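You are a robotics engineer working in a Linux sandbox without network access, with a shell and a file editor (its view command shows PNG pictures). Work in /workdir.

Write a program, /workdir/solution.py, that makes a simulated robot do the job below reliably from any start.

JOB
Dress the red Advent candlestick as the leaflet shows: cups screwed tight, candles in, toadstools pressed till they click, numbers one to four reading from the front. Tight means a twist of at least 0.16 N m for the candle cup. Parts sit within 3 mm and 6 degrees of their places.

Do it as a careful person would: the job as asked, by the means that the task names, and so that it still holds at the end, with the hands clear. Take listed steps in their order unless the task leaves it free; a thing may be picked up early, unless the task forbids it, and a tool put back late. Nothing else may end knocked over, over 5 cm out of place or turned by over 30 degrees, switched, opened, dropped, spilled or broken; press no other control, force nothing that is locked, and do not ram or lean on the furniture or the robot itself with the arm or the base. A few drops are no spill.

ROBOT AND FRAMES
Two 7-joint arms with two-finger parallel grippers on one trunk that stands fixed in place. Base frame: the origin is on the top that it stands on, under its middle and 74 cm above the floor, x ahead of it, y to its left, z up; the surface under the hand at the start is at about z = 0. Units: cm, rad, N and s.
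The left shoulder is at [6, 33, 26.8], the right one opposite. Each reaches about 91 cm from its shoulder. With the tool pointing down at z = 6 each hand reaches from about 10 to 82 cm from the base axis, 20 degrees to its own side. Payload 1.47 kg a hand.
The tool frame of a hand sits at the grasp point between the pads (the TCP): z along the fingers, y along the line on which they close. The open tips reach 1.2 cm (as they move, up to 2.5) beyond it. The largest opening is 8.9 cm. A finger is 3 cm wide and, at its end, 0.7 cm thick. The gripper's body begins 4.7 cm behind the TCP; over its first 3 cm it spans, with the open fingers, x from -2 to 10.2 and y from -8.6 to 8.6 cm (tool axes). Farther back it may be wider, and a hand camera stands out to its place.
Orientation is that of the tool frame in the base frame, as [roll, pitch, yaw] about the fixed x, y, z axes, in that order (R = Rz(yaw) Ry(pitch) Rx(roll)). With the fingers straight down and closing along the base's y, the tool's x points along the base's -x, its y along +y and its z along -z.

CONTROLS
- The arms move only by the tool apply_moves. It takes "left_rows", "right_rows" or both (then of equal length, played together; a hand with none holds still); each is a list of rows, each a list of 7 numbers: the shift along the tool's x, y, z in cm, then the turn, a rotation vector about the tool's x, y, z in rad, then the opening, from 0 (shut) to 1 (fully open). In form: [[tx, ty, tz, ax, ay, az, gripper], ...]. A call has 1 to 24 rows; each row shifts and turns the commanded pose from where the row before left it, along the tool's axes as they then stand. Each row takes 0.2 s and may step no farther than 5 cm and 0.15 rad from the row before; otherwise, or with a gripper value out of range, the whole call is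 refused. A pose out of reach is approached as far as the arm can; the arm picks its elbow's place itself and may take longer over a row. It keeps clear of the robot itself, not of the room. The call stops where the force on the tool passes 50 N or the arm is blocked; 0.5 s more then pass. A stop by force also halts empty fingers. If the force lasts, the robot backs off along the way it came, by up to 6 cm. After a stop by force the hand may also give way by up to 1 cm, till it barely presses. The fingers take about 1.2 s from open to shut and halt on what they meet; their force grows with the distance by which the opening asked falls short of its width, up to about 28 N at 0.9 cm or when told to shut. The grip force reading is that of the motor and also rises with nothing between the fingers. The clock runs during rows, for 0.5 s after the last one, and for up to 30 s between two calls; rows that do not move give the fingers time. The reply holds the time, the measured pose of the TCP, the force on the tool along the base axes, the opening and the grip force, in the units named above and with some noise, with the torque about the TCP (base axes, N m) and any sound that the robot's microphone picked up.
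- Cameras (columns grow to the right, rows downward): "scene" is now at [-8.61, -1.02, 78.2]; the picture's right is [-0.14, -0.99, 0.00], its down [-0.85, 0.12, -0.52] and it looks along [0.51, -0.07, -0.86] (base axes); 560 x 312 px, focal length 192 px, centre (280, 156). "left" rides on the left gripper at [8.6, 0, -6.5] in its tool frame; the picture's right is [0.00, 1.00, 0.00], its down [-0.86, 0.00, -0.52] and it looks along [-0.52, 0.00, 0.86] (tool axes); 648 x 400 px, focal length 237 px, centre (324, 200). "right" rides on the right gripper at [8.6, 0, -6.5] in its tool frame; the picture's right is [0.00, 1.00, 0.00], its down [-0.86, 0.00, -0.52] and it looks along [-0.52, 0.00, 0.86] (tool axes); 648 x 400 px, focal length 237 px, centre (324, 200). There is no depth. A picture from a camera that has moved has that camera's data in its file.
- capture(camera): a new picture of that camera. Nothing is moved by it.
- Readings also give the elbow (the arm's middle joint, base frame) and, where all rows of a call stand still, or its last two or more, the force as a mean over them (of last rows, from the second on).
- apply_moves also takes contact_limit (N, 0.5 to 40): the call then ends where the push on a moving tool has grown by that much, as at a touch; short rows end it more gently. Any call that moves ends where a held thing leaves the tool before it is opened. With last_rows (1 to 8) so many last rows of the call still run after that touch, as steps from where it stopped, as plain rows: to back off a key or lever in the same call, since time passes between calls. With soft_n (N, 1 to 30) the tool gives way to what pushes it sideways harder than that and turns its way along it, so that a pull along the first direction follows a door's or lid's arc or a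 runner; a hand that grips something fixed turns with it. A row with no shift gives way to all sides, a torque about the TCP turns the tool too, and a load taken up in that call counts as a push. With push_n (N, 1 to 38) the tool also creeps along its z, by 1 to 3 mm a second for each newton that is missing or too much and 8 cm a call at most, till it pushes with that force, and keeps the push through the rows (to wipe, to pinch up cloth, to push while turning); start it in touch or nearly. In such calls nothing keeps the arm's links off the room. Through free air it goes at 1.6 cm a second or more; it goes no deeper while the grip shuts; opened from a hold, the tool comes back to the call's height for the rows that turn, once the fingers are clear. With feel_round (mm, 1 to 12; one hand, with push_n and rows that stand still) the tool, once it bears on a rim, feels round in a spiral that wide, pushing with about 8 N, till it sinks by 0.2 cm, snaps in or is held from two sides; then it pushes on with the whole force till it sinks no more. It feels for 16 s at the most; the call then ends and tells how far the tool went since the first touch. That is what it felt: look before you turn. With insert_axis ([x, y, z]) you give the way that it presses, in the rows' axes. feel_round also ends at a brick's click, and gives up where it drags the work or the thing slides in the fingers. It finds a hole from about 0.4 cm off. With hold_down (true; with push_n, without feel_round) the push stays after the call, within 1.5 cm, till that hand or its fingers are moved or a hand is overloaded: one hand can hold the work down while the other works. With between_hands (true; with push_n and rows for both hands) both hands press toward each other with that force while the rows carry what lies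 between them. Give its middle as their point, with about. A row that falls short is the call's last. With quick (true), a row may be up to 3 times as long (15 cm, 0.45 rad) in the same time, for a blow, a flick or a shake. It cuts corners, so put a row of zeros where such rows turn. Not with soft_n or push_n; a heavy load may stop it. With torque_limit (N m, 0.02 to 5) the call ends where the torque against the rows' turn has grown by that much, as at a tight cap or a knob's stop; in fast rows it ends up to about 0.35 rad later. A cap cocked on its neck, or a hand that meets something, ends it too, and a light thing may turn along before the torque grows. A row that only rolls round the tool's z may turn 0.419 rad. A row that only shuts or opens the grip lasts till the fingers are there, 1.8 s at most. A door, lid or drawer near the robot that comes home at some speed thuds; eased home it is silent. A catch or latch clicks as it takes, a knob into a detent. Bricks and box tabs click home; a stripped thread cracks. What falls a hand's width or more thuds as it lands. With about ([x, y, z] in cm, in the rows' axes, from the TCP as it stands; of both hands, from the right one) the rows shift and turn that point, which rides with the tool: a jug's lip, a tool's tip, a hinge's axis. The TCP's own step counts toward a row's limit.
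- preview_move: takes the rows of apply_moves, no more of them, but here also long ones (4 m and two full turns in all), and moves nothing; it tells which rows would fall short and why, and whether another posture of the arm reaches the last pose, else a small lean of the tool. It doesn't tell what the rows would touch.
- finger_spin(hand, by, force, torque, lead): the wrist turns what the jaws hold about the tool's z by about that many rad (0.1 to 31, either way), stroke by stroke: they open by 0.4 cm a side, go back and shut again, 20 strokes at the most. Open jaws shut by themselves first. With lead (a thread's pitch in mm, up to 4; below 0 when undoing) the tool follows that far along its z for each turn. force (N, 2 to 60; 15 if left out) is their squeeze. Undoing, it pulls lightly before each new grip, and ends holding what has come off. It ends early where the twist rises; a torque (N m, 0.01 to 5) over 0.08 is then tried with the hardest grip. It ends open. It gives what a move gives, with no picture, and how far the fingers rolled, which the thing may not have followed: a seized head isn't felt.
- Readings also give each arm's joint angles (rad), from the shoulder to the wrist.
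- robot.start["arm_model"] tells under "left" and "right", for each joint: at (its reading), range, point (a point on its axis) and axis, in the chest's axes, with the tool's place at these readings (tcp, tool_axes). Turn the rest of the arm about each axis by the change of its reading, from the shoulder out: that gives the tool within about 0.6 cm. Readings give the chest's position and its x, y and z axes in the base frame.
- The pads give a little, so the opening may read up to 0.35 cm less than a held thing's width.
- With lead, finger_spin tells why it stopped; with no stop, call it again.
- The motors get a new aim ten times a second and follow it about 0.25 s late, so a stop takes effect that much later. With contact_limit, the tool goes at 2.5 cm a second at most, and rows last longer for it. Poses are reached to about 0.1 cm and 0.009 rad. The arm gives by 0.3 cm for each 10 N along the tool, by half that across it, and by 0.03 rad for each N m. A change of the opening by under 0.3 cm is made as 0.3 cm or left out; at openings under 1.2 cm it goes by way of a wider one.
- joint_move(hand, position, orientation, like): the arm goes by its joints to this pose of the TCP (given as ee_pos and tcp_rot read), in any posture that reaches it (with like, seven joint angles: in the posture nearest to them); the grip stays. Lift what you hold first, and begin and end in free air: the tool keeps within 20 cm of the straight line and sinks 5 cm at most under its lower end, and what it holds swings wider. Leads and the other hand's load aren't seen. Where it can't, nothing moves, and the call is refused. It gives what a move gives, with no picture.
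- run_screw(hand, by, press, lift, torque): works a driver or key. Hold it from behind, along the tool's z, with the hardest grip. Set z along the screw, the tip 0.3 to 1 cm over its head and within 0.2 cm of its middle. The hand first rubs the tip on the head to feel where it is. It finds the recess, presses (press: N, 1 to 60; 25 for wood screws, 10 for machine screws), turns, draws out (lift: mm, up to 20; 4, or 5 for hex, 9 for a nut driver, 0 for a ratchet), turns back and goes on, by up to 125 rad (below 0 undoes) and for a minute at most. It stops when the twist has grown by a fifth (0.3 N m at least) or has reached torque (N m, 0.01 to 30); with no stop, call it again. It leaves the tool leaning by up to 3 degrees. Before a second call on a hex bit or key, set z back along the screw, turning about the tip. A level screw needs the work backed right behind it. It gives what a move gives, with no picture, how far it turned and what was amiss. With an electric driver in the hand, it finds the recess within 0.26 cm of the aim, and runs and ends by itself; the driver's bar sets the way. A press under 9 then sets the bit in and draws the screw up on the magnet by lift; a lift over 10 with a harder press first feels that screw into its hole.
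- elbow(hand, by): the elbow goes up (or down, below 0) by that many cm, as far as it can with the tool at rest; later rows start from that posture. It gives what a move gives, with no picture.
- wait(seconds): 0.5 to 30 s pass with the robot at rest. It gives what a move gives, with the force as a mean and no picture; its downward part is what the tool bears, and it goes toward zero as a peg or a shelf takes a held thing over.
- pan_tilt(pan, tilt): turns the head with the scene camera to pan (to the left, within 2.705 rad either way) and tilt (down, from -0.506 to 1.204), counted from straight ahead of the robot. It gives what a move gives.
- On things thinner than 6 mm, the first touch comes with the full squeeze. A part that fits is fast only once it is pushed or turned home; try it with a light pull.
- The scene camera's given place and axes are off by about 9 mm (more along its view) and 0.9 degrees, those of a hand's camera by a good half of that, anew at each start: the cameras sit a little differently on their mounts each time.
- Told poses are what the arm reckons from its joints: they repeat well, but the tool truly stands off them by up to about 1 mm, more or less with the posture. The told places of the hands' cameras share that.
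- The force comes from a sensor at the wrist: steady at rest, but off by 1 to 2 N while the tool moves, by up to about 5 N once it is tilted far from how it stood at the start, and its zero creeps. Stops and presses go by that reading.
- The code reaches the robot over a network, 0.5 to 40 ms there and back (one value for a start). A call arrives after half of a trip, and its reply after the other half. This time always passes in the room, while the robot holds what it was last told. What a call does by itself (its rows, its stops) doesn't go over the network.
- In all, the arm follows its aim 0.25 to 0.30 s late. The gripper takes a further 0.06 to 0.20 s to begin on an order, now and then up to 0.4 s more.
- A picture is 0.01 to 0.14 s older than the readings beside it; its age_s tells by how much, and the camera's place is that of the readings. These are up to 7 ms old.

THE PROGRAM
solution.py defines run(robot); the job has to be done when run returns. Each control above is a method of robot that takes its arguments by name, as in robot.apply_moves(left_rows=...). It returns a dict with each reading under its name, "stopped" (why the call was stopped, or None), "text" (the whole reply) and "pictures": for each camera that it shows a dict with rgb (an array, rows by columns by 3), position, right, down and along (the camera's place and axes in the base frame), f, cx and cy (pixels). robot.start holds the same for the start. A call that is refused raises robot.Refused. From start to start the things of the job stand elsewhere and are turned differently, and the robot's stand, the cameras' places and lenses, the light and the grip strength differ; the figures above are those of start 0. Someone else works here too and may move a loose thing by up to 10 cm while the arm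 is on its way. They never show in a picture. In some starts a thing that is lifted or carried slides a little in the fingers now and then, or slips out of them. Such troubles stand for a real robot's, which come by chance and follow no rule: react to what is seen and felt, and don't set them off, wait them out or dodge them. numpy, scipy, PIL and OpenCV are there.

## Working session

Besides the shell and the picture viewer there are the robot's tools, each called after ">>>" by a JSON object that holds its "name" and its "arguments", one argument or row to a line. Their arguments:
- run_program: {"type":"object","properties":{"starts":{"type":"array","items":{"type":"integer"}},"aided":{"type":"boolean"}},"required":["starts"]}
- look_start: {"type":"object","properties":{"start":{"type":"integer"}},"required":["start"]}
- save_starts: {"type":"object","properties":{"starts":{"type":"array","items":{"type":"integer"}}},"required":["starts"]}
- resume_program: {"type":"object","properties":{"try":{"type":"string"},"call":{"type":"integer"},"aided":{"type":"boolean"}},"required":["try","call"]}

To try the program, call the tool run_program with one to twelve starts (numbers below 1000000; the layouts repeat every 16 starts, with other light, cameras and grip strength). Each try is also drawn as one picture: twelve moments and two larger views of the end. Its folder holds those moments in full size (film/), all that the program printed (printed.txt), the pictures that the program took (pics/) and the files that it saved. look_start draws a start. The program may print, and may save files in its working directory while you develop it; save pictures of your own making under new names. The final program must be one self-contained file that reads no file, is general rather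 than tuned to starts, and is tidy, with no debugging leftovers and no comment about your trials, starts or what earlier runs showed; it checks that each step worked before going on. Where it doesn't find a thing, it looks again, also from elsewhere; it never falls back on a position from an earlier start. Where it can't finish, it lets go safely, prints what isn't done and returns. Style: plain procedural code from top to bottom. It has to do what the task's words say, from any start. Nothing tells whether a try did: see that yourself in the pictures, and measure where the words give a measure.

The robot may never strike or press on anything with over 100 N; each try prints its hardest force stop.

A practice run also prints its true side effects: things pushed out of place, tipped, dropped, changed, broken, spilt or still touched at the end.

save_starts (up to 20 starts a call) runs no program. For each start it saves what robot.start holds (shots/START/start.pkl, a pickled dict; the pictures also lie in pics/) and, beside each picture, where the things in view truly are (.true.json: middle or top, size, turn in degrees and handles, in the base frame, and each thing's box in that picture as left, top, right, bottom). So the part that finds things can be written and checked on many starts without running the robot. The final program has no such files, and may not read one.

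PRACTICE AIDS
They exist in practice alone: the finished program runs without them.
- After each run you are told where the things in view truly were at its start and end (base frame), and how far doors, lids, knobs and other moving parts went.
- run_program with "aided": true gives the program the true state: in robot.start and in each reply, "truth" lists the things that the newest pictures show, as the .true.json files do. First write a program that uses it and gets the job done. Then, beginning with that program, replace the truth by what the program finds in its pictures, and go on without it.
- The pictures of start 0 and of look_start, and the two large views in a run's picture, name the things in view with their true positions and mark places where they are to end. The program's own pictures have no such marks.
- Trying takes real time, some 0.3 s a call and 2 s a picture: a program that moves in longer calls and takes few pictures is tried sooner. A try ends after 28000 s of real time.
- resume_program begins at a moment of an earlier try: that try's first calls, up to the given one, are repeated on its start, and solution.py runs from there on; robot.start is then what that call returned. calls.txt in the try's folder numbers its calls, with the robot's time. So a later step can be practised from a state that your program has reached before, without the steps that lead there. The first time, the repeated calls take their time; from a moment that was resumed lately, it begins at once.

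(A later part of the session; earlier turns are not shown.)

```bash
cd /workdir; cut -c1-200 runs/019_start47/log.txt | sed -n 8,110p
```

```text
[81 #61]    find_trough -> right [15.24  1.78  3.92] [104.59  -1.16  -2.97] [-0.26  0.01 -0.38]
[99 #77]    find_parts -> missing [] ree0.34 our0.36 two0.33 one0.45 cup0.83 cup0.81 dle0.78 dle0.77 cup0.76 cup0.69 dle0.69 dle0.67 ool0.66 ool0.59 ool0.57
[99 #77]    level_cameras -> [15.24  1.78  3.91]
[99 #77] fit_part ===== toadstool (-8.4, -1.2)
[114 #79]    approach -> right (15, True, 0.99, 2.95) [ 40.78 -19.28   1.29]
[115 #81]      fitted pick shot 18 toadstool m=0.74 [ 40.81 -19.32   1.31] tilt=0.2 T: toadstool d=[-0.11  0.03 -0.23] tilt=0 yaw=-89.0 moved [ 0.03 -0.04  0.02] 
[115 #81]      fitted pick shot 18 toadstool m=0.61 [ 40.8  -19.29   1.34] tilt=0.2 T: toadstool d=[-0.11  0.   -0.26] tilt=0 yaw=-89.0 moved [ 0.03 -0.01  0.05] 
[127 #88]    pick -> True right op 2.89 angles [-135.   -0.   -0.] [0.01 0.   4.31]
[131 #92]    track_trough -> True shot 19 [18.51 -6.03  4.12] [104.65  -1.23  -2.57]
[131 #92]    track_load -> [0.02 0.   4.3 ] toadstool m=0.67 [18.58 -6.1   6.21] tilt=3.1 T: toadstool d=[ 0.05 -0.03 -0.22] tilt=3 yaw=-60.0
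[135 #94]    lower -> -0.02 off [-0.05 -0.03] F [0.0, -0.6, 0.1] [-105.   -0.    3.]
[140 #97]    lower -> 0.47 off [ 0.05 -0.01] F [0.5, 0.3, -0.5] [-105.   -0.    3.]
[140 #97]    feel_for -> True
[140 #98]        apply_ r {} [18.31 -5.96  7.97] F [ 0.3 -0.2  0.1] [-105.3   -0.2    2.7] op 2.89 q7 0.651 
[141 #99]        apply_ r {} [18.32 -5.97  7.83] F [ 0.1 -0.8  2.7] [-105.3   -0.1    2.7] op 2.89 q7 0.651 
[142 #100]        apply_ r {} [18.32 -5.96  7.79] F [ 0.1 -1.8  4.5] [-105.3   -0.1    2.7] op 2.89 q7 0.651 
[143 #101]        apply_ r {} [18.32 -5.96  7.75] F [-0.1 -1.8  5.2] [-105.3   -0.1    2.7] op 2.89 q7 0.653 
[144 #102]        apply_ r {} [18.33 -5.99  7.64] F [-0.4 -3.1  6.2] [-105.3   -0.4    2.7] op 2.89 q7 0.654 
[144 #103]        apply_ r {} [18.33 -5.98  7.57] F [-0.6 -3.   6.6] [-105.3   -0.4    2.7] op 2.89 q7 0.654 
[145 #104]        apply_ r {} [18.33 -5.96  7.42] F [-0.4 -2.8  6.9] [-105.4   -0.3    2.7] op 2.89 q7 0.658 
[146 #105]        apply_ r {} [18.36 -5.96  7.27] F [-0.5 -1.9  5.6] [-105.4   -0.3    2.7] op 2.89 q7 0.66 heard: snap
[147 #106]        apply_ r {} [18.36 -5.97  7.27] F [ 0.2  0.9 -3.3] [-105.3   -0.4    2.6] op 2.89 q7 0.658 
[147 #106]    insert -> True
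[151 #110]    track_trough -> True shot 20 [18.5  -6.    4.05] [104.62  -1.14  -2.03]
[151 #110]      fitted stands_in shot 20 toadstool m=0.61 [18.51 -6.04  2.96] tilt=2.3 T: toadstool d=[-0.01  0.02 -0.28] tilt=2 yaw=-60.0 moved [-0.04 -0.02  0.11] [-8.42 -1.16 -1.09]
[151 #110]    sits -> True
[151 #110]    press_home -> True
[151 #110] fit_part ===== toadstool (0.0, -1.2)
[154 #112]    approach -> right (16, True, 0.97, 2.95) [ 40.91 -26.31   1.18]
[155 #114]      fitted pick shot 21 toadstool m=0.65 [ 40.94 -26.42   1.23] tilt=0.2 T: toadstool d=[-0.03  0.12 -0.15] tilt=0 yaw=-89.0 moved [ 0.03 -0.11  0.05] 
[155 #114]      fitted pick shot 21 toadstool m=0.61 [ 40.93 -26.34   1.32] tilt=0.1 T: toadstool d=[-0.02  0.04 -0.24] tilt=0 yaw=-89.0 moved [ 0.01 -0.03  0.15] 
[170 #124]    pick -> True right op 2.96 angles [-120.    0.   -0.] [ 0.04 -0.    4.29]
[175 #128]    track_trough -> True shot 22 [16.4   2.14  3.93] [104.63  -1.13  -2.42]
[175 #128]    track_load -> [ 0.04 -0.01  4.4 ] toadstool m=0.68 [16.53  2.17  5.72] tilt=2.6 T: toadstool d=[ 0.08  0.01 -0.13] tilt=2 yaw=-74.0
[182 #133]    lower -> 0.08 off [-0.02 -0.02] F [-0.1, 0.0, -0.1] [-105.    0.    2.]
[187 #136]    lower -> 0.24 off [0.02 0.  ] F [-0.1, 0.2, 0.3] [-105.   -0.    3.]
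[187 #136]    feel_for -> True
[187 #137]        apply_ r {} [16.2   2.19  7.99] F [-0.2 -1.3  2.7] [-105.4   -0.     2.8] op 2.96 q7 0.634 
[188 #138]        apply_ r {} [16.17  2.22  7.93] F [ 0.2 -1.5  4.2] [-105.4   -0.     2.8] op 2.96 q7 0.635 
[189 #139]        apply_ r {} [16.21  2.22  7.85] F [-1.3 -1.1  6. ] [-105.3   -0.1    2.7] op 2.96 q7 0.632 
[190 #140]        apply_ r {} [16.2   2.23  7.82] F [-0.1 -1.4  7. ] [-105.4   -0.1    2.8] op 2.96 q7 0.635 
[190 #141]        apply_ r {} [16.2   2.21  7.66] F [ 0.2 -1.1  5.6] [-105.4   -0.1    2.8] op 2.96 q7 0.637 
[191 #142]        apply_ r {} [16.22  2.22  7.65] F [-2.   0.7  6.5] [-105.3    0.2    2.7] op 2.96 q7 0.632 
[192 #143]        apply_ r {} [16.2   2.25  7.59] F [-0.7 -0.2  8.5] [-105.4    0.2    2.9] op 2.96 q7 0.635 
[193 #144]        apply_ r {} [16.23  2.22  7.53] F [-1.  -0.6 11.7] [-105.3   -0.     2.7] op 2.96 q7 0.634 
[194 #145]        apply_ r {} [16.24  2.22  7.49] F [-2.2 -0.8 13.5] [-105.2    0.     2.6] op 2.96 q7 0.63 
[195 #146]        apply_ r {} [16.22  2.23  7.47] F [-0.2 -1.  14.3] [-105.6   -0.1    2.7] op 2.96 q7 0.639 
[196 #147]        apply_ r {} [16.24  2.25  7.43] F [-2.6 -0.5 16.3] [-105.6   -0.2    2.5] op 2.96 q7 0.635 
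[196 #148]        apply_ r {} [16.23  2.24  7.11] F [-0.7  1.5 11. ] [-105.5   -0.4    3. ] op 2.96 q7 0.646 heard: snap
[197 #149]        apply_ r {} [16.25  2.22  7.11] F [-0.2  2.8 -1.2] [-105.5   -0.1    2.6] op 2.96 q7 0.635 
[197 #149]    insert -> True
[202 #153]    track_trough -> True shot 23 [16.39  2.13  3.9 ] [104.6   -1.05  -2.28]
[202 #153]      fitted stands_in shot 23 toadstool m=0.65 [16.45  2.19  2.82] tilt=2.6 T: toadstool d=[-0.04 -0.   -0.14] tilt=3 yaw=-74.0 moved [0.01 0.06 0.12] [ 0.06 -1.23 -1.08]
[202 #153]    sits -> True
[202 #153]    press_home -> True
[202 #153] fit_part ===== toadstool (8.4, -1.2)
[205 #155]    approach -> right (12, True, 0.98, 2.95) [ 41.07 -33.38   1.31]
[206 #157]      fitted pick shot 24 toadstool m=0.71 [ 41.08 -33.33   1.27] tilt=0.1 T: toadstool d=[-0.07  0.03 -0.19] tilt=0 yaw=-89.0 moved [ 0.01  0.05 -0.04] 
[206 #157]      fitted pick shot 24 toadstool m=0.67 [ 41.11 -33.35   1.34] tilt=0.1 T: toadstool d=[-0.11  0.05 -0.26] tilt=0 yaw=-89.0 moved [0.04 0.02 0.02] 
[218 #164]    pick -> True right op 2.96 angles [180.  -0.   0.] [-0.   -0.    4.31]
[224 #168]    track_trough -> True shot 25 [14.29 10.27  3.8 ] [104.62  -1.15  -2.92]
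[224 #168]    track_load -> [-0.   -0.01  4.39] toadstool m=0.59 [14.29 10.22  5.83] tilt=2.4 T: toadstool d=[ 0.02 -0.13 -0.15] tilt=3 yaw=-14.0
[228 #170]    lower -> 0.04 off [ 0.02 -0.02] F [0.0, -0.3, 0.1] [-106.   -1.    3.]
[233 #173]    lower -> 0.58 off [0.04 0.05] F [-0.1, 1.0, 0.0] [-106.   -0.    4.]
[233 #173]    feel_for -> True
[234 #174]        apply_ r {} [14.01 10.33  7.56] F [-0.3  2.   1.8] [-105.6   -0.6    3.5] op 2.96 q7 0.119 
[235 #175]        apply_ r {} [14.01 10.32  7.53] F [-0.2  1.8  3.9] [-105.6   -0.6    3.5] op 2.96 q7 0.119 
[236 #176]        apply_ r {} [14.03 10.35  7.45] F [-0.3  1.3  4.9] [-105.6   -0.6    3.5] op 2.96 q7 0.119 
[236 #177]        apply_ r {} [14.03 10.37  7.42] F [-0.4  1.2  5.6] [-105.6   -0.3    3.6] op 2.96 q7 0.119 
[237 #178]        apply_ r {} [14.01 10.36  7.37] F [-0.5 -0.1  7.3] [-105.6   -0.3    3.6] op 2.96 q7 0.117 
[238 #179]        apply_ r {} [14.03 10.37  7.19] F [-0.4  0.2  7.3] [-105.7   -0.2    3.6] op 2.96 q7 0.115 
[239 #180]        apply_ r {} [14.05 10.35  7.12] F [-0.5 -0.1  7.3] [-105.7   -0.2    3.6] op 2.96 q7 0.115 
[239 #181]        apply_ r {} [14.06 10.35  6.94] F [-0.5  0.2  6.9] [-105.3   -0.3    3.6] op 2.96 q7 0.108 heard: snap
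[240 #182]        apply_ r {} [14.06 10.31  6.93] F [-0.2  3.3  0. ] [-105.7   -0.7    3.4] op 2.96 q7 0.113 
[240 #182]    insert -> True
[245 #186]    track_trough -> True shot 26 [14.26 10.26  3.79] [104.63  -1.21  -2.64]
[245 #186]      fitted stands_in shot 26 toadstool m=0.76 [14.27 10.23  2.59] tilt=3.1 T: toadstool d=[ 0.06 -0.06 -0.21] tilt=3 yaw=-14.0 moved [-0.04 -0.01  0.01] [ 8.4  -1.16 -1.19]
[245 #186]    sits -> True
[245 #186]    press_home -> True
[250 #189]        joint_ r {} [ 26.96 -50.03  30.95] F [0.  0.2 0. ] [-153.1    0.2    0.1] op 4.2 q7 -0.243 
[250 #189]    park -> None
[250 #189] END []
```

```bash
cd /workdir && for s in 36 43 44; do echo == $s; grep -v "apply_ . {} " runs/019_start$s/log.txt | grep -v "lower ->\|fitted pick" | cut -c1-200 | sed -n 6,200p | head -70; grep -c "apply_ . {} " runs/019_start$s/log.txt;  done
```

```text
== 36
[58 #44]        joint_ l {} [26.99 50.   30.97] F [ 0.4  0.2 -0.1] [153.    0.1  -0. ] op 8.87 q7 -0.243 
[58 #44]    park -> None
[75 #60]    find_trough -> right [28.81 -0.38  4.18] [-176.31   -0.49    0.06] [ 0.21 -0.45 -0.15]
[93 #76]    find_parts -> missing [] ree0.42 two0.44 our0.45 one0.54 cup0.83 cup0.82 cup0.81 dle0.77 ool0.72 cup0.71 dle0.70 dle0.68 ool0.65 dle0.65 oolL0.42
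[93 #76]    level_cameras -> [28.81 -0.38  4.01]
[93 #76] fit_part ===== toadstool (-8.4, -1.2)
[118 #78]    approach -> right (10, True, 0.97, 2.95) [ 39.11 -27.8    1.1 ]
[133 #90]    pick -> True right op 2.94 angles [150.  -0.   0.] [-0.02 -0.    4.33]
[138 #94]    track_trough -> True shot 19 [37.11  1.4   4.05] [-176.33   -0.59    0.05]
[138 #94]    track_load -> [-0.02  0.02  4.33] toadstool m=0.75 [37.1   1.35  6.12] tilt=0.2 T: toadstool d=[ 0.01 -0.05 -0.04] tilt=1 yaw=-11.0
[149 #102]    feel_for -> True
[159 #115]    insert -> True
[163 #119]    track_trough -> True shot 20 [37.12  1.39  4.07] [-176.32   -0.58    0.16]
[163 #119]      fitted stands_in shot 20 toadstool m=0.70 [37.15  1.35  2.95] tilt=0.7 T: toadstool d=[-0.02  0.05  0.03] tilt=0 yaw=-11.0 moved [ 0.02 -0.04  0.08] [-8.42 -1.16 -1.12]
[163 #119]    sits -> True
[163 #119]    press_home -> True
[163 #119] fit_part ===== toadstool (0.0, -1.2)
[166 #121]    approach -> right (12, True, 0.98, 2.95) [ 39.06 -34.81   1.13]
[182 #132]    pick -> True right op 2.94 angles [-180.   -0.   -0.] [ 0.01 -0.    4.3 ]
[186 #136]    track_trough -> True shot 22 [28.73  0.84  4.01] [-176.34   -0.58    0.01]
[186 #136]    track_load -> [0.01 0.01 4.33] toadstool m=0.73 [28.89  0.92  5.83] tilt=0.4 T: toadstool d=[0.03 0.07 0.05] tilt=1 yaw=-26.0
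[197 #144]    feel_for -> True
[210 #161]    insert -> True
[214 #165]    track_trough -> True shot 23 [28.72  0.86  4.02] [-176.32   -0.56    0.03]
[214 #165]      fitted stands_in shot 23 toadstool m=0.69 [28.75  0.86  2.86] tilt=0.7 T: toadstool d=[-0.02 -0.05 -0.08] tilt=1 yaw=-27.0 moved [0.01 0.   0.04] [-0.01 -1.2  -1.16]
[214 #165]    sits -> True
[214 #165]    press_home -> True
[214 #165] fit_part ===== toadstool (8.4, -1.2)
[217 #167]    approach -> right (10, False, -1.86, 5.04) [ 36.93 -17.82   1.77]
[218 #169]    pick -> False right op 8.09 angles [168.  -0.  -0.] None
[234 #185]    find_parts -> missing [] ree0.42 two0.44 our0.45 one0.54 cup0.83 cup0.82 cup0.81 dle0.77 cup0.71 dle0.70 dle0.68 dle0.65 oolL0.61
[242 #187]    approach -> right (3, False, -2.09, 1.56) [ 34.69 -17.47   2.45]
[254 #196]    pick -> True right op 1.55 angles [-97.   0.   0.] [1.45 0.01 1.74]
[261 #199]        apply_ r {'contact_limit': 3} [ 43.16 -13.32   4.03] F [-0.4 -0.1 -0.1] [-156.4    0.3    0. ] op 1.55 q7 0.955 stopped in row 19 (right hand): CONTACT
[264 #201]    put_down -> None
[282 #217]    find_parts -> missing [] ree0.42 two0.44 our0.45 one0.54 cup0.83 cup0.82 cup0.81 dle0.77 cup0.71 dle0.70 dle0.68 dle0.65 oolL0.61
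[291 #219]    approach -> right (0, True, 0.72, 2.95) [ 44.44 -12.78   2.32]
[304 #228]    pick -> True right op 2.88 angles [-159.  -45.   -0.] [ 1.78 -0.    4.26]
[311 #232]    track_trough -> True shot 35 [20.34  0.34  4.  ] [-176.36   -0.59   -0.19]
[311 #232]    track_load -> [1.52 0.02 4.43] toadstool m=0.74 [20.34 -0.02  5.95] tilt=4.2 T: toadstool d=[ 0.07  0.24 -0.16] tilt=3 yaw=154.0
[401 #309]    feel_for -> False
[404 #314]    track_trough -> True shot 36 [20.35  0.35  4.  ] [-176.42   -0.57   -0.1 ]
[404 #314]    track_load -> [1.62 0.01 4.31] toadstool m=0.68 [20.4   0.48  7.02] tilt=3.6 T: toadstool d=[ 0.06  0.27 -0.13] tilt=8 yaw=154.0
[489 #388]    feel_for -> True
[499 #401]    insert -> True
[503 #405]    track_trough -> True shot 37 [20.37  0.21  3.99] [-176.06   -0.56   -0.07]
[503 #405]      fitted stands_in shot 37 toadstool m=0.77 [20.34  0.07  2.85] tilt=0.6 T: toadstool d=[-0.02  0.05 -0.07] tilt=3 yaw=154.0 moved [-0.04 -0.15 -0.09] [ 8.45 -1.05 -1.14]
[503 #405]    sits -> True
[503 #405]    press_home -> True
[508 #408]        joint_ r {} [ 27.01 -50.02  31.02] F [-0.3 -0.4  0.3] [-152.9   -0.    -0.1] op 4.03 q7 -0.246 
[508 #408]    park -> None
[508 #408] END []
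43
== 43
[59 #44]        joint_ l {} [26.94 50.01 31.01] F [ 0.  -0.2 -0.2] [153.  -0.   0.] op 8.88 q7 -0.244 
[59 #44]    park -> None
[76 #60]    find_trough -> right [25.9  -3.82  4.16] [163.12  -0.5   -0.32] [ 0.11 -0.01 -0.08]
[93 #76]    find_parts -> missing [] ree0.41 our0.42 two0.40 one0.52 cup0.81 cup0.80 dle0.75 dle0.74 cup0.73 dle0.72 ool0.69 cup0.68 dle0.64 ool0.62 oolL0.53
[93 #76]    level_cameras -> [25.9  -3.82  3.9 ]
[93 #76] fit_part ===== toadstool (-8.4, -1.2)
[115 #78]    approach -> right (17, True, 0.78, 2.95) [ 40.46 -19.48   0.98]
[128 #88]    pick -> True right op 2.83 angles [-105.   -0.    0.] [-0.05  0.    4.19]
[131 #92]    track_trough -> True shot 19 [34.3  -5.14  4.  ] [163.12  -0.7   -0.24]
[131 #92]    track_load -> [-0.06  0.01  4.31] toadstool m=0.68 [34.23 -5.11  5.85] tilt=0.7 T: toadstool d=[0.   0.02 0.03] tilt=1 yaw=-122.0
[141 #99]    feel_for -> True
[153 #114]    insert -> True
[157 #118]    track_trough -> True shot 20 [34.28 -5.09  4.  ] [163.1   -0.71  -0.26]
[157 #118]      fitted stands_in shot 20 toadstool m=0.77 [34.32 -5.06  2.88] tilt=0.9 T: toadstool d=[ 0.02 -0.03 -0.  ] tilt=1 yaw=-122.0 moved [0.02 0.02 0.08] [-8.41 -1.23 -1.12]
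[157 #118]    sits -> True
[157 #118]    press_home -> True
[157 #118] fit_part ===== toadstool (0.0, -1.2)
[160 #120]    approach -> right (12, True, 0.98, 2.95) [ 40.44 -33.52   0.95]
[175 #131]    pick -> True right op 2.97 angles [-180.   -0.    0.] [-0.02 -0.    4.25]
[179 #135]    track_trough -> True shot 22 [26.22 -2.72  3.9 ] [163.13  -0.68  -0.32]
[179 #135]    track_load -> [-0.03 -0.03  4.3 ] toadstool m=0.63 [26.33 -2.59  5.97] tilt=0.7 T: toadstool d=[0.1  0.1  0.11] tilt=1 yaw=-44.0
[272 #222]    feel_for -> False
[277 #227]    track_trough -> True shot 23 [26.23 -2.69  3.91] [163.13  -0.69  -0.13]
[277 #227]    track_load -> [-0.03 -0.04  4.43] toadstool m=0.57 [26.22 -2.78  6.68] tilt=0.9 T: toadstool d=[0.12 0.07 0.1 ] tilt=2 yaw=-76.0
[285 #232]    feel_for -> True
[291 #241]    insert -> True
[296 #245]    track_trough -> True shot 24 [26.26 -2.68  3.92] [163.09  -0.69  -0.1 ]
[296 #245]      fitted stands_in shot 24 toadstool m=0.67 [26.34 -2.64  2.81] tilt=0.7 T: toadstool d=[ 0.08 -0.06  0.07] tilt=2 yaw=-76.0 moved [0.07 0.04 0.09] [-0.06 -1.26 -1.11]
[296 #245]    sits -> True
[296 #245]    press_home -> True
[296 #245] fit_part ===== toadstool (8.4, -1.2)
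[298 #247]    approach -> right (7, False, -2.33, 2.99) [ 40.76 -21.03   2.34]
[310 #256]    pick -> True right op 2.89 angles [-156.    0.    0.] [3.51 0.   1.81]
[318 #259]        apply_ r {'contact_limit': 3} [38.44 10.89  4.15] F [-0.6 -0.5 -0.2] [-126.1   -0.     0.2] op 2.89 q7 0.686 stopped in row 18 (right hand): CONTACT
[321 #261]    put_down -> None
[326 #264]        joint_ r {} [ 26.96 -50.    30.97] F [-0.3 -0.6 -0.3] [-152.9   -0.     0.2] op 4.05 q7 -0.244 
[326 #264]    park -> None
[343 #280]    find_parts -> missing [] ree0.41 our0.42 two0.40 one0.52 cup0.81 cup0.80 dle0.75 dle0.74 cup0.73 dle0.72 cup0.68 dle0.64 oolL0.60
[350 #282]    approach -> left (0, True, 0.74, 2.95) [40.44 13.69  2.24]
[364 #293]    pick -> True left op 2.89 angles [-126.  -45.    0.] [1.81 0.   4.3 ]
[376 #300]    track_trough -> True shot 31 [18.27 -0.33  3.95] [163.29  -0.68  -0.68]
[376 #300]    track_load -> [ 1.64 -0.01  4.29] toadstool m=0.67 [18.1  -0.36  5.91] tilt=2.9 T: toadstool d=[ 0.09  0.09 -0.13] tilt=3 yaw=133.0
[402 #322]    feel_for -> True
[411 #335]    insert -> True
[416 #339]    track_trough -> True shot 32 [18.18 -0.36  3.94] [163.17  -0.48  -0.41]
[416 #339]      fitted stands_in shot 32 toadstool m=0.70 [18.03 -0.44  2.75] tilt=0.8 T: toadstool d=[ 0.19  0.06 -0.07] tilt=3 yaw=133.0 moved [-0.16 -0.08 -0.14] [ 8.53 -1.07 -1.18]
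[416 #339]    sits -> True
[416 #339]    press_home -> True
[421 #342]        joint_ l {} [26.94 50.   30.98] F [ 0.2 -0.5  0.1] [152.8   0.1  -0.1] op 4.16 q7 -0.246 
[421 #342]    park -> None
[421 #342] END []
38
== 44
[61 #45]        joint_ l {} [27.   50.01 30.97] F [-0.2 -0.1  0.1] [152.9  -0.    0. ] op 8.88 q7 -0.239 
[61 #45]    park -> None
[80 #61]    find_trough -> right [23.37  9.65  4.14] [-111.72   -0.11   -0.14] [0.23 0.31 0.46]
[97 #77]    find_parts -> missing [] ree0.42 two0.42 our0.39 one0.49 cup0.78 cup0.78 cup0.73 dle0.72 dle0.71 cup0.70 dle0.68 dle0.67 ool0.66 ool0.63 oolL0.55
[97 #77]    level_cameras -> [23.37  9.65  4.13]
[97 #77] fit_part ===== toadstool (-8.4, -1.2)
[120 #79]    approach -> right (15, True, 1.01, 2.95) [ 40.44 -13.23   1.2 ]
[135 #91]    pick -> True right op 2.88 angles [-135.   -0.   -0.] [-0.07  0.    4.31]
[140 #95]    track_trough -> True shot 19 [25.36 17.87  4.11] [-111.72   -0.27   -0.28]
[140 #95]    track_load -> [-0.07  0.    4.31] toadstool m=0.62 [25.38 17.86  6.05] tilt=0.1 T: toadstool d=[ 0.01 -0.06 -0.07] tilt=0 yaw=-66.0
[233 #170]    feel_for -> False
[237 #175]    track_trough -> True shot 20 [25.37 17.87  4.12] [-111.75   -0.05    0.28]
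[237 #175]    track_load -> [-0.07  0.01  4.23] toadstool m=0.65 [25.33 17.84  7.26] tilt=0.4 T: toadstool d=[-0.04 -0.02 -0.08] tilt=0 yaw=-36.0
[248 #183]    feel_for -> True
[260 #198]    insert -> True
[265 #202]    track_trough -> True shot 21 [25.37 17.87  4.08] [-111.69   -0.11    0.3 ]
[265 #202]      fitted stands_in shot 21 toadstool m=0.81 [25.32 17.87  3.05] tilt=0.3 T: toadstool d=[-0.    0.03 -0.07] tilt=0 yaw=-36.0 moved [-0.06  0.01  0.02] [-8.39 -1.25 -1.03]
[265 #202]    sits -> True
[265 #202]    press_home -> True
[265 #202] fit_part ===== toadstool (0.0, -1.2)
[269 #204]    approach -> right (15, True, 0.99, 2.95) [ 40.64 -20.23   1.2 ]
[282 #213]    pick -> True right op 2.88 angles [-135.    0.    0.] [ 0.03 -0.    4.34]
[287 #217]    track_trough -> True shot 23 [22.24 10.07  4.14] [-111.71   -0.21   -0.19]
[287 #217]    track_load -> [ 0.03 -0.02  4.33] toadstool m=0.61 [22.22 10.03  6.12] tilt=0.1 T: toadstool d=[-0.01 -0.03 -0.14] tilt=1 yaw=-66.0
[297 #224]    feel_for -> True
[306 #235]    insert -> True
[310 #239]    track_trough -> True shot 24 [22.24 10.07  4.15] [-111.71   -0.24   -0.3 ]
[310 #239]      fitted stands_in shot 24 toadstool m=0.78 [22.24 10.1   2.97] tilt=0.5 T: toadstool d=[-0.04  0.02 -0.09] tilt=1 yaw=-66.0 moved [-0.    0.02  0.03] [-0.02 -1.21 -1.17]
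[310 #239]    sits -> True
[310 #239]    press_home -> True
[310 #239] fit_part ===== toadstool (8.4, -1.2)
[314 #241]    approach -> right (10, False, -1.85, 5.03) [ 43.99 -25.83   2.27]
[330 #253]    pick -> True right op 5.01 angles [158.  -0.   0.] [ 0.   -2.47  1.66]
[336 #256]        apply_ r {'contact_limit': 3} [43.81 13.64  4.14] F [-0.3 -0.3  1. ] [158.3  -0.1   0.2] op 5.01 q7 0.96 stopped in row 17 (right hand): CONTACT
[339 #258]    put_down -> None
[345 #261]        joint_ r {} [ 27.   -50.04  31.04] F [-0.4 -0.2  0.4] [-153.1    0.2   -0.2] op 6.19 q7 -0.243 
[345 #261]    park -> None
[362 #277]    find_parts -> missing [] ree0.42 two0.42 our0.39 one0.49 cup0.78 cup0.78 cup0.73 dle0.72 dle0.71 cup0.70 dle0.68 dle0.67 oolL0.55
[368 #279]    approach -> left (1, True, 0.94, 2.95) [44.08 16.23  2.24]
[381 #288]    pick -> True left op 2.88 angles [-104.  -55.    0.] [1.4  0.   4.79]
[391 #293]    track_trough -> True shot 31 [19.12  2.27  4.14] [-111.7    -0.15    0.11]
[391 #293]    track_load -> [0.99 0.01 5.01] toadstool m=0.58 [19.41  2.67  6.19] tilt=10.4 T: toadstool d=[-0.06 -0.09  0.03] tilt=2 yaw=-110.0
[486 #374]    feel_for -> False
[493 #379]    track_trough -> True shot 32 [19.15  2.34  4.13] [-111.69   -0.08   -0.17]
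[493 #379]    track_load -> [0.84 0.   5.11] toadstool m=0.61 [18.94  2.33  6.93] tilt=2.9 T: toadstool d=[ 0.13 -0.02  0.05] tilt=14 yaw=10.0
[586 #459]    feel_for -> False
[595 #465]    track_trough -> True shot 33 [19.13  2.3   4.14] [-111.68   -0.06    0.28]
[595 #465]    track_load -> [1.27 0.02 4.76] toadstool m=0.79 [18.65  2.31  8.07] tilt=8.6 T: toadstool d=[-0.03 -0.05  0.04] tilt=17 yaw=-155.0
[692 #548]    feel_for -> False
[693 #549]    insert -> False
[707 #553]        apply_ l {'contact_limit': 3} [42.93 11.63  3.78] F [-0.2 -0.3  1.1] [-103.6  -59.8   -0. ] op 2.88 q7 2.754 stopped in row 17 (left hand): CONTACT
[711 #555]    put_down -> None
[726 #571]    find_parts -> missing [] ree0.42 two0.42 our0.39 one0.49 cup0.78 cup0.78 cup0.73 dle0.72 dle0.71 cup0.70 dle0.68 dle0.67 oolL0.66
[739 #574]    approach -> left (1, True, 1.08, 2.95) [44.25 16.8   1.39]
[754 #586]    pick -> True left op 2.91 angles [-103.  -55.    0.] [ 0.5  -0.    5.33]
[763 #591]    track_trough -> True shot 39 [19.16  2.28  4.14] [-111.83    0.     -0.13]
[763 #591]    track_load -> [0.38 0.02 5.38] toadstool m=0.69 [19.1   2.48  6.15] tilt=1.0 T: toadstool d=[-0.   -0.02 -0.07] tilt=1 yaw=-69.0
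[773 #597]    feel_for -> True
[788 #616]    insert -> True
[793 #620]    track_trough -> True shot 40 [19.17  2.27  4.14] [-111.72   -0.05   -0.34]
[793 #620]      fitted stands_in shot 40 toadstool m=0.62 [19.15  2.23  3.  ] tilt=0.2 T: toadstool d=[ 0.05  0.07 -0.02] tilt=1 yaw=-67.0 moved [-0.02 -0.04  0.06] [ 8.45 -1.2  -1.14]
[793 #620]    sits -> True
[793 #620]    press_home -> True
[798 #623]        joint_ l {} [26.97 49.99 30.96] F [-0.3  0.2  0. ] [153.    0.1   0.3] op 4.17 q7 -0.243 
[798 #623]    park -> None
[798 #623] END []
45
```

```bash
cd /workdir && grep "lower ->\|feel_for\|track_load" runs/019_start44/log.txt | cut -c1-130 | head -58; echo; grep "lower ->\|feel_for\|track_load" runs/019_start43/log.txt | cut -c1-130 | sed -n 5,42p
```

```text
[140 #95]    track_load -> [-0.07  0.    4.31] toadstool m=0.62 [25.38 17.86  6.05] tilt=0.1 T: toadstool d=[ 0.01 -0.06 -0.07] ti
[144 #97]    lower -> -0.07 off [-0.03  0.03] F [-0.3, -0.2, 0.5] [-112.   -1.   -0.]
[148 #100]    lower -> 0.12 off [-0.01 -0.03] F [-0.2, 0.3, 0.0] [-112.   -1.   -0.]
[152 #103]    lower -> 0.14 off [0.05 0.01] F [0.0, 0.0, 0.1] [-112.   -1.   -0.]
[155 #106]    lower -> -0.00 off [-0.02 -0.04] F [-0.2, 0.1, 0.7] [-112.   -1.   -0.]
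[159 #109]    lower -> -0.00 off [-0.01  0.02] F [-0.2, 0.1, 0.6] [-112.   -1.   -0.]
[164 #113]    lower -> 0.00 off [ 0.02 -0.03] F [-0.2, -0.1, 0.6] [-112.   -1.   -1.]
[170 #119]    lower -> 0.01 off [ 0.04 -0.02] F [-0.2, -0.2, 0.6] [-112.   -1.   -0.]
[177 #125]    lower -> 0.01 off [ 0.   -0.01] F [-0.4, 0.7, 0.6] [-112.   -1.   -0.]
[182 #129]    lower -> 0.01 off [-0.02 -0.01] F [-0.2, -0.2, 0.7] [-112.   -1.   -0.]
[185 #132]    lower -> -0.00 off [-0.03 -0.03] F [-0.3, 0.0, 0.4] [-112.   -1.   -0.]
[189 #135]    lower -> 0.03 off [-0.05 -0.01] F [-0.4, -0.2, 1.1] [-112.   -0.   -1.]
[193 #138]    lower -> 0.01 off [-0.01  0.03] F [-0.3, -0.3, 0.5] [-112.   -1.   -0.]
[197 #141]    lower -> 0.02 off [ 0.04 -0.03] F [-0.3, -0.2, 0.5] [-112.   -1.   -0.]
[200 #144]    lower -> 0.02 off [-0.01  0.04] F [-0.1, 0.1, 0.5] [-112.   -1.   -0.]
[204 #147]    lower -> 0.04 off [-0.01  0.05] F [-0.3, 0.0, 0.5] [-112.   -0.   -0.]
[209 #151]    lower -> 0.03 off [0. 0.] F [0.0, 0.1, 0.6] [-112.   -1.   -0.]
[214 #155]    lower -> 0.02 off [ 0.01 -0.04] F [-0.3, 0.1, 0.6] [-112.   -1.   -0.]
[217 #158]    lower -> 0.02 off [-0.02  0.02] F [0.0, 0.1, 0.5] [-112.   -1.   -0.]
[221 #161]    lower -> 0.02 off [0.03 0.07] F [-0.1, 0.0, 0.6] [-112.   -0.   -0.]
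[225 #164]    lower -> 0.05 off [-0.04 -0.03] F [-0.3, 0.1, 0.5] [-112.   -1.   -0.]
[229 #167]    lower -> 0.06 off [-0.01 -0.  ] F [-0.3, -0.1, 0.7] [-112.   -1.   -0.]
[233 #170]    lower -> 0.04 off [-0.04 -0.01] F [-0.2, -0.2, 0.5] [-112.   -1.   -0.]
[233 #170]    feel_for -> False
[237 #175]    track_load -> [-0.07  0.01  4.23] toadstool m=0.65 [25.33 17.84  7.26] tilt=0.4 T: toadstool d=[-0.04 -0.02 -0.08] t
[241 #177]    lower -> -0.09 off [-0.03 -0.04] F [-0.1, 0.0, 0.6] [-82.  -0.   0.]
[248 #183]    lower -> 0.24 off [-0.03 -0.02] F [-0.4, 0.7, 0.7] [-82.  -0.   0.]
[248 #183]    feel_for -> True
[287 #217]    track_load -> [ 0.03 -0.02  4.33] toadstool m=0.61 [22.22 10.03  6.12] tilt=0.1 T: toadstool d=[-0.01 -0.03 -0.14] t
[292 #221]    lower -> -0.12 off [-0.    0.06] F [0.1, -0.4, 0.5] [-112.    0.    0.]
[297 #224]    lower -> 0.37 off [-0.03 -0.03] F [0.2, 0.1, 0.3] [-112.   -0.   -0.]
[297 #224]    feel_for -> True
[391 #293]    track_load -> [0.99 0.01 5.01] toadstool m=0.58 [19.41  2.67  6.19] tilt=10.4 T: toadstool d=[-0.06 -0.09  0.03] til
[396 #295]    lower -> 0.12 off [0.06 0.04] F [1.0, -0.2, 1.3] [54. 24. -0.]
[401 #300]    lower -> 0.01 off [-0.04 -0.09] F [0.6, -0.4, 0.6] [54. 24. -0.]
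[405 #303]    lower -> -0.01 off [0.04 0.05] F [1.1, -0.4, 1.1] [54. 25. -1.]
[408 #306]    lower -> 0.00 off [-0.07  0.01] F [0.6, -0.1, 0.5] [54. 24. -0.]
[413 #310]    lower -> -0.02 off [0.06 0.02] F [0.2, -0.3, 0.4] [54. 25. -0.]
[416 #313]    lower -> -0.01 off [ 0.01 -0.02] F [0.5, -0.2, 0.2] [54. 24. -0.]
[421 #317]    lower -> 0.00 off [ 0.04 -0.02] F [0.3, -0.2, 0.7] [55. 24.  0.]
[427 #323]    lower -> 0.00 off [ 0.05 -0.02] F [0.5, -0.5, 0.3] [54. 24. -0.]
[433 #328]    lower -> 0.02 off [ 0.07 -0.06] F [0.3, -0.2, 0.6] [54. 24. -0.]
[436 #331]    lower -> 0.01 off [-0.04  0.06] F [0.5, -0.5, 0.3] [54. 24. -0.]
[440 #334]    lower -> 0.02 off [ 0.   -0.06] F [0.6, -0.2, 0.9] [54. 24. -0.]
[447 #340]    lower -> 0.01 off [0.02 0.02] F [0.4, -0.2, 0.9] [55. 24. -0.]
[450 #343]    lower -> -0.00 off [-0.07 -0.04] F [0.7, -0.3, 0.2] [54. 25. -0.]
[454 #346]    lower -> 0.02 off [0.   0.05] F [0.7, -0.3, 0.4] [54. 24. -0.]
[458 #350]    lower -> 0.01 off [ 0.02 -0.02] F [0.6, -0.2, 0.8] [55. 24. -1.]
[465 #356]    lower -> 0.02 off [ 0.01 -0.07] F [0.7, -0.4, 0.5] [54. 24.  0.]
[468 #359]    lower -> 0.02 off [-0.02 -0.  ] F [0.7, -0.3, 0.7] [55. 24. -1.]
[472 #362]    lower -> 0.04 off [-0.01 -0.01] F [0.5, -0.4, 0.6] [54. 24. -0.]
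[476 #365]    lower -> 0.01 off [0.03 0.01] F [0.5, -0.2, 0.8] [54. 25. -0.]
[479 #368]    lower -> 0.05 off [0.05 0.  ] F [0.5, -0.1, 0.3] [54. 24. -0.]
[483 #371]    lower -> 0.00 off [-0.06  0.01] F [0.4, -0.5, 0.2] [54. 25. -0.]
[486 #374]    lower -> 0.02 off [ 0.04 -0.03] F [0.4, 0.0, 0.5] [54. 24. -0.]
[486 #374]    feel_for -> False
[493 #379]    track_load -> [0.84 0.   5.11] toadstool m=0.61 [18.94  2.33  6.93] tilt=2.9 T: toadstool d=[ 0.13 -0.02  0.05] tilt
[499 #382]    lower -> 0.23 off [-0.02  0.02] F [1.1, 0.3, 1.3] [174.  21.  -0.]

[179 #135]    track_load -> [-0.03 -0.03  4.3 ] toadstool m=0.63 [26.33 -2.59  5.97] tilt=0.7 T: toadstool d=[0.1  0.1  0.11] tilt
[184 #137]    lower -> 0.09 off [-0.04 -0.01] F [-0.3, -0.6, 0.0] [-122.   -1.    1.]
[187 #140]    lower -> 0.00 off [ 0.01 -0.05] F [-0.6, -0.4, 0.0] [-122.   -1.    1.]
[193 #146]    lower -> -0.01 off [0.   0.04] F [-0.3, -0.7, 0.2] [-122.   -1.    1.]
[197 #149]    lower -> 0.14 off [ 0.01 -0.03] F [-0.4, -0.7, -0.3] [-122.   -1.    1.]
[200 #152]    lower -> 0.01 off [ 0.03 -0.04] F [-0.6, -0.7, 0.2] [-122.   -1.    1.]
[204 #155]    lower -> 0.00 off [-0.04  0.03] F [-0.4, -0.5, 0.1] [-122.   -0.    1.]
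[207 #158]    lower -> -0.15 off [-0.06  0.05] F [-0.4, -0.5, -0.3] [-122.   -1.    1.]
[213 #164]    lower -> -0.12 off [ 0.   -0.01] F [-0.5, -0.6, -0.3] [-122.   -1.    1.]
[218 #169]    lower -> -0.21 off [ 0.01 -0.04] F [-0.3, -0.8, 0.2] [-122.   -1.    1.]
[221 #172]    lower -> -0.21 off [ 0.01 -0.01] F [-0.4, -0.7, 0.2] [-122.   -1.    1.]
[224 #175]    lower -> -0.20 off [-0.04  0.06] F [0.1, -1.0, 0.2] [-122.   -0.    1.]
[230 #180]    lower -> -0.06 off [ 0.   -0.06] F [-0.7, -0.4, -0.3] [-122.   -1.    1.]
[234 #184]    lower -> -0.19 off [ 0.   -0.04] F [-0.5, -0.6, 0.1] [-122.   -0.    1.]
[238 #188]    lower -> -0.19 off [0.01 0.01] F [-0.6, -0.3, 0.3] [-122.   -1.    1.]
[244 #194]    lower -> -0.18 off [-0.02 -0.02] F [-0.6, -0.7, 0.1] [-122.   -1.    1.]
[248 #198]    lower -> -0.19 off [0.07 0.02] F [-0.3, -0.6, 0.1] [-122.   -0.    1.]
[254 #204]    lower -> -0.17 off [ 0.03 -0.02] F [-0.6, -0.8, 0.0] [-122.   -1.    1.]
[257 #207]    lower -> -0.18 off [-0.03  0.  ] F [-0.4, -0.5, 0.1] [-122.   -1.    1.]
[263 #213]    lower -> -0.18 off [ 0.01 -0.02] F [-0.6, -0.5, 0.1] [-122.   -0.    1.]
[266 #216]    lower -> -0.18 off [-0.   -0.01] F [-0.5, -0.7, 0.1] [-122.   -1.    1.]
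[269 #219]    lower -> -0.17 off [-0.02  0.01] F [-0.4, -0.6, 0.3] [-122.   -1.    1.]
[272 #222]    lower -> -0.18 off [-0.04 -0.03] F [-0.3, -0.7, 0.1] [-122.   -1.    1.]
[272 #222]    feel_for -> False
[277 #227]    track_load -> [-0.03 -0.04  4.43] toadstool m=0.57 [26.22 -2.78  6.68] tilt=0.9 T: toadstool d=[0.12 0.07 0.1 ] tilt
[280 #229]    lower -> 0.08 off [-0.02  0.02] F [-0.6, -0.6, 0.0] [-152.   -1.    1.]
[285 #232]    lower -> 0.50 off [-0.02  0.03] F [-0.1, -0.4, -1.7] [-152.   -1.    1.]
[285 #232]    feel_for -> True
[376 #300]    track_load -> [ 1.64 -0.01  4.29] toadstool m=0.67 [18.1  -0.36  5.91] tilt=2.9 T: toadstool d=[ 0.09  0.09 -0.13] t
[379 #302]    lower -> -0.02 off [-0.06  0.03] F [0.3, -0.7, 0.4] [-152.   40.    1.]
[386 #308]    lower -> -0.00 off [ 0.04 -0.03] F [0.3, -0.4, 0.0] [-152.   40.    1.]
[389 #311]    lower -> -0.02 off [-0.05 -0.04] F [0.3, -0.6, 0.0] [-152.   39.    0.]
[392 #314]    lower -> -0.00 off [-0.    0.01] F [0.3, -0.8, -0.1] [-152.   40.    1.]
[398 #319]    lower -> -0.04 off [-0.05  0.04] F [0.1, -0.4, 0.0] [-152.   40.    1.]
[402 #322]    lower -> 0.35 off [0.13 0.07] F [0.5, -1.1, -0.8] [-152.   40.    0.]
[402 #322]    feel_for -> True
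```

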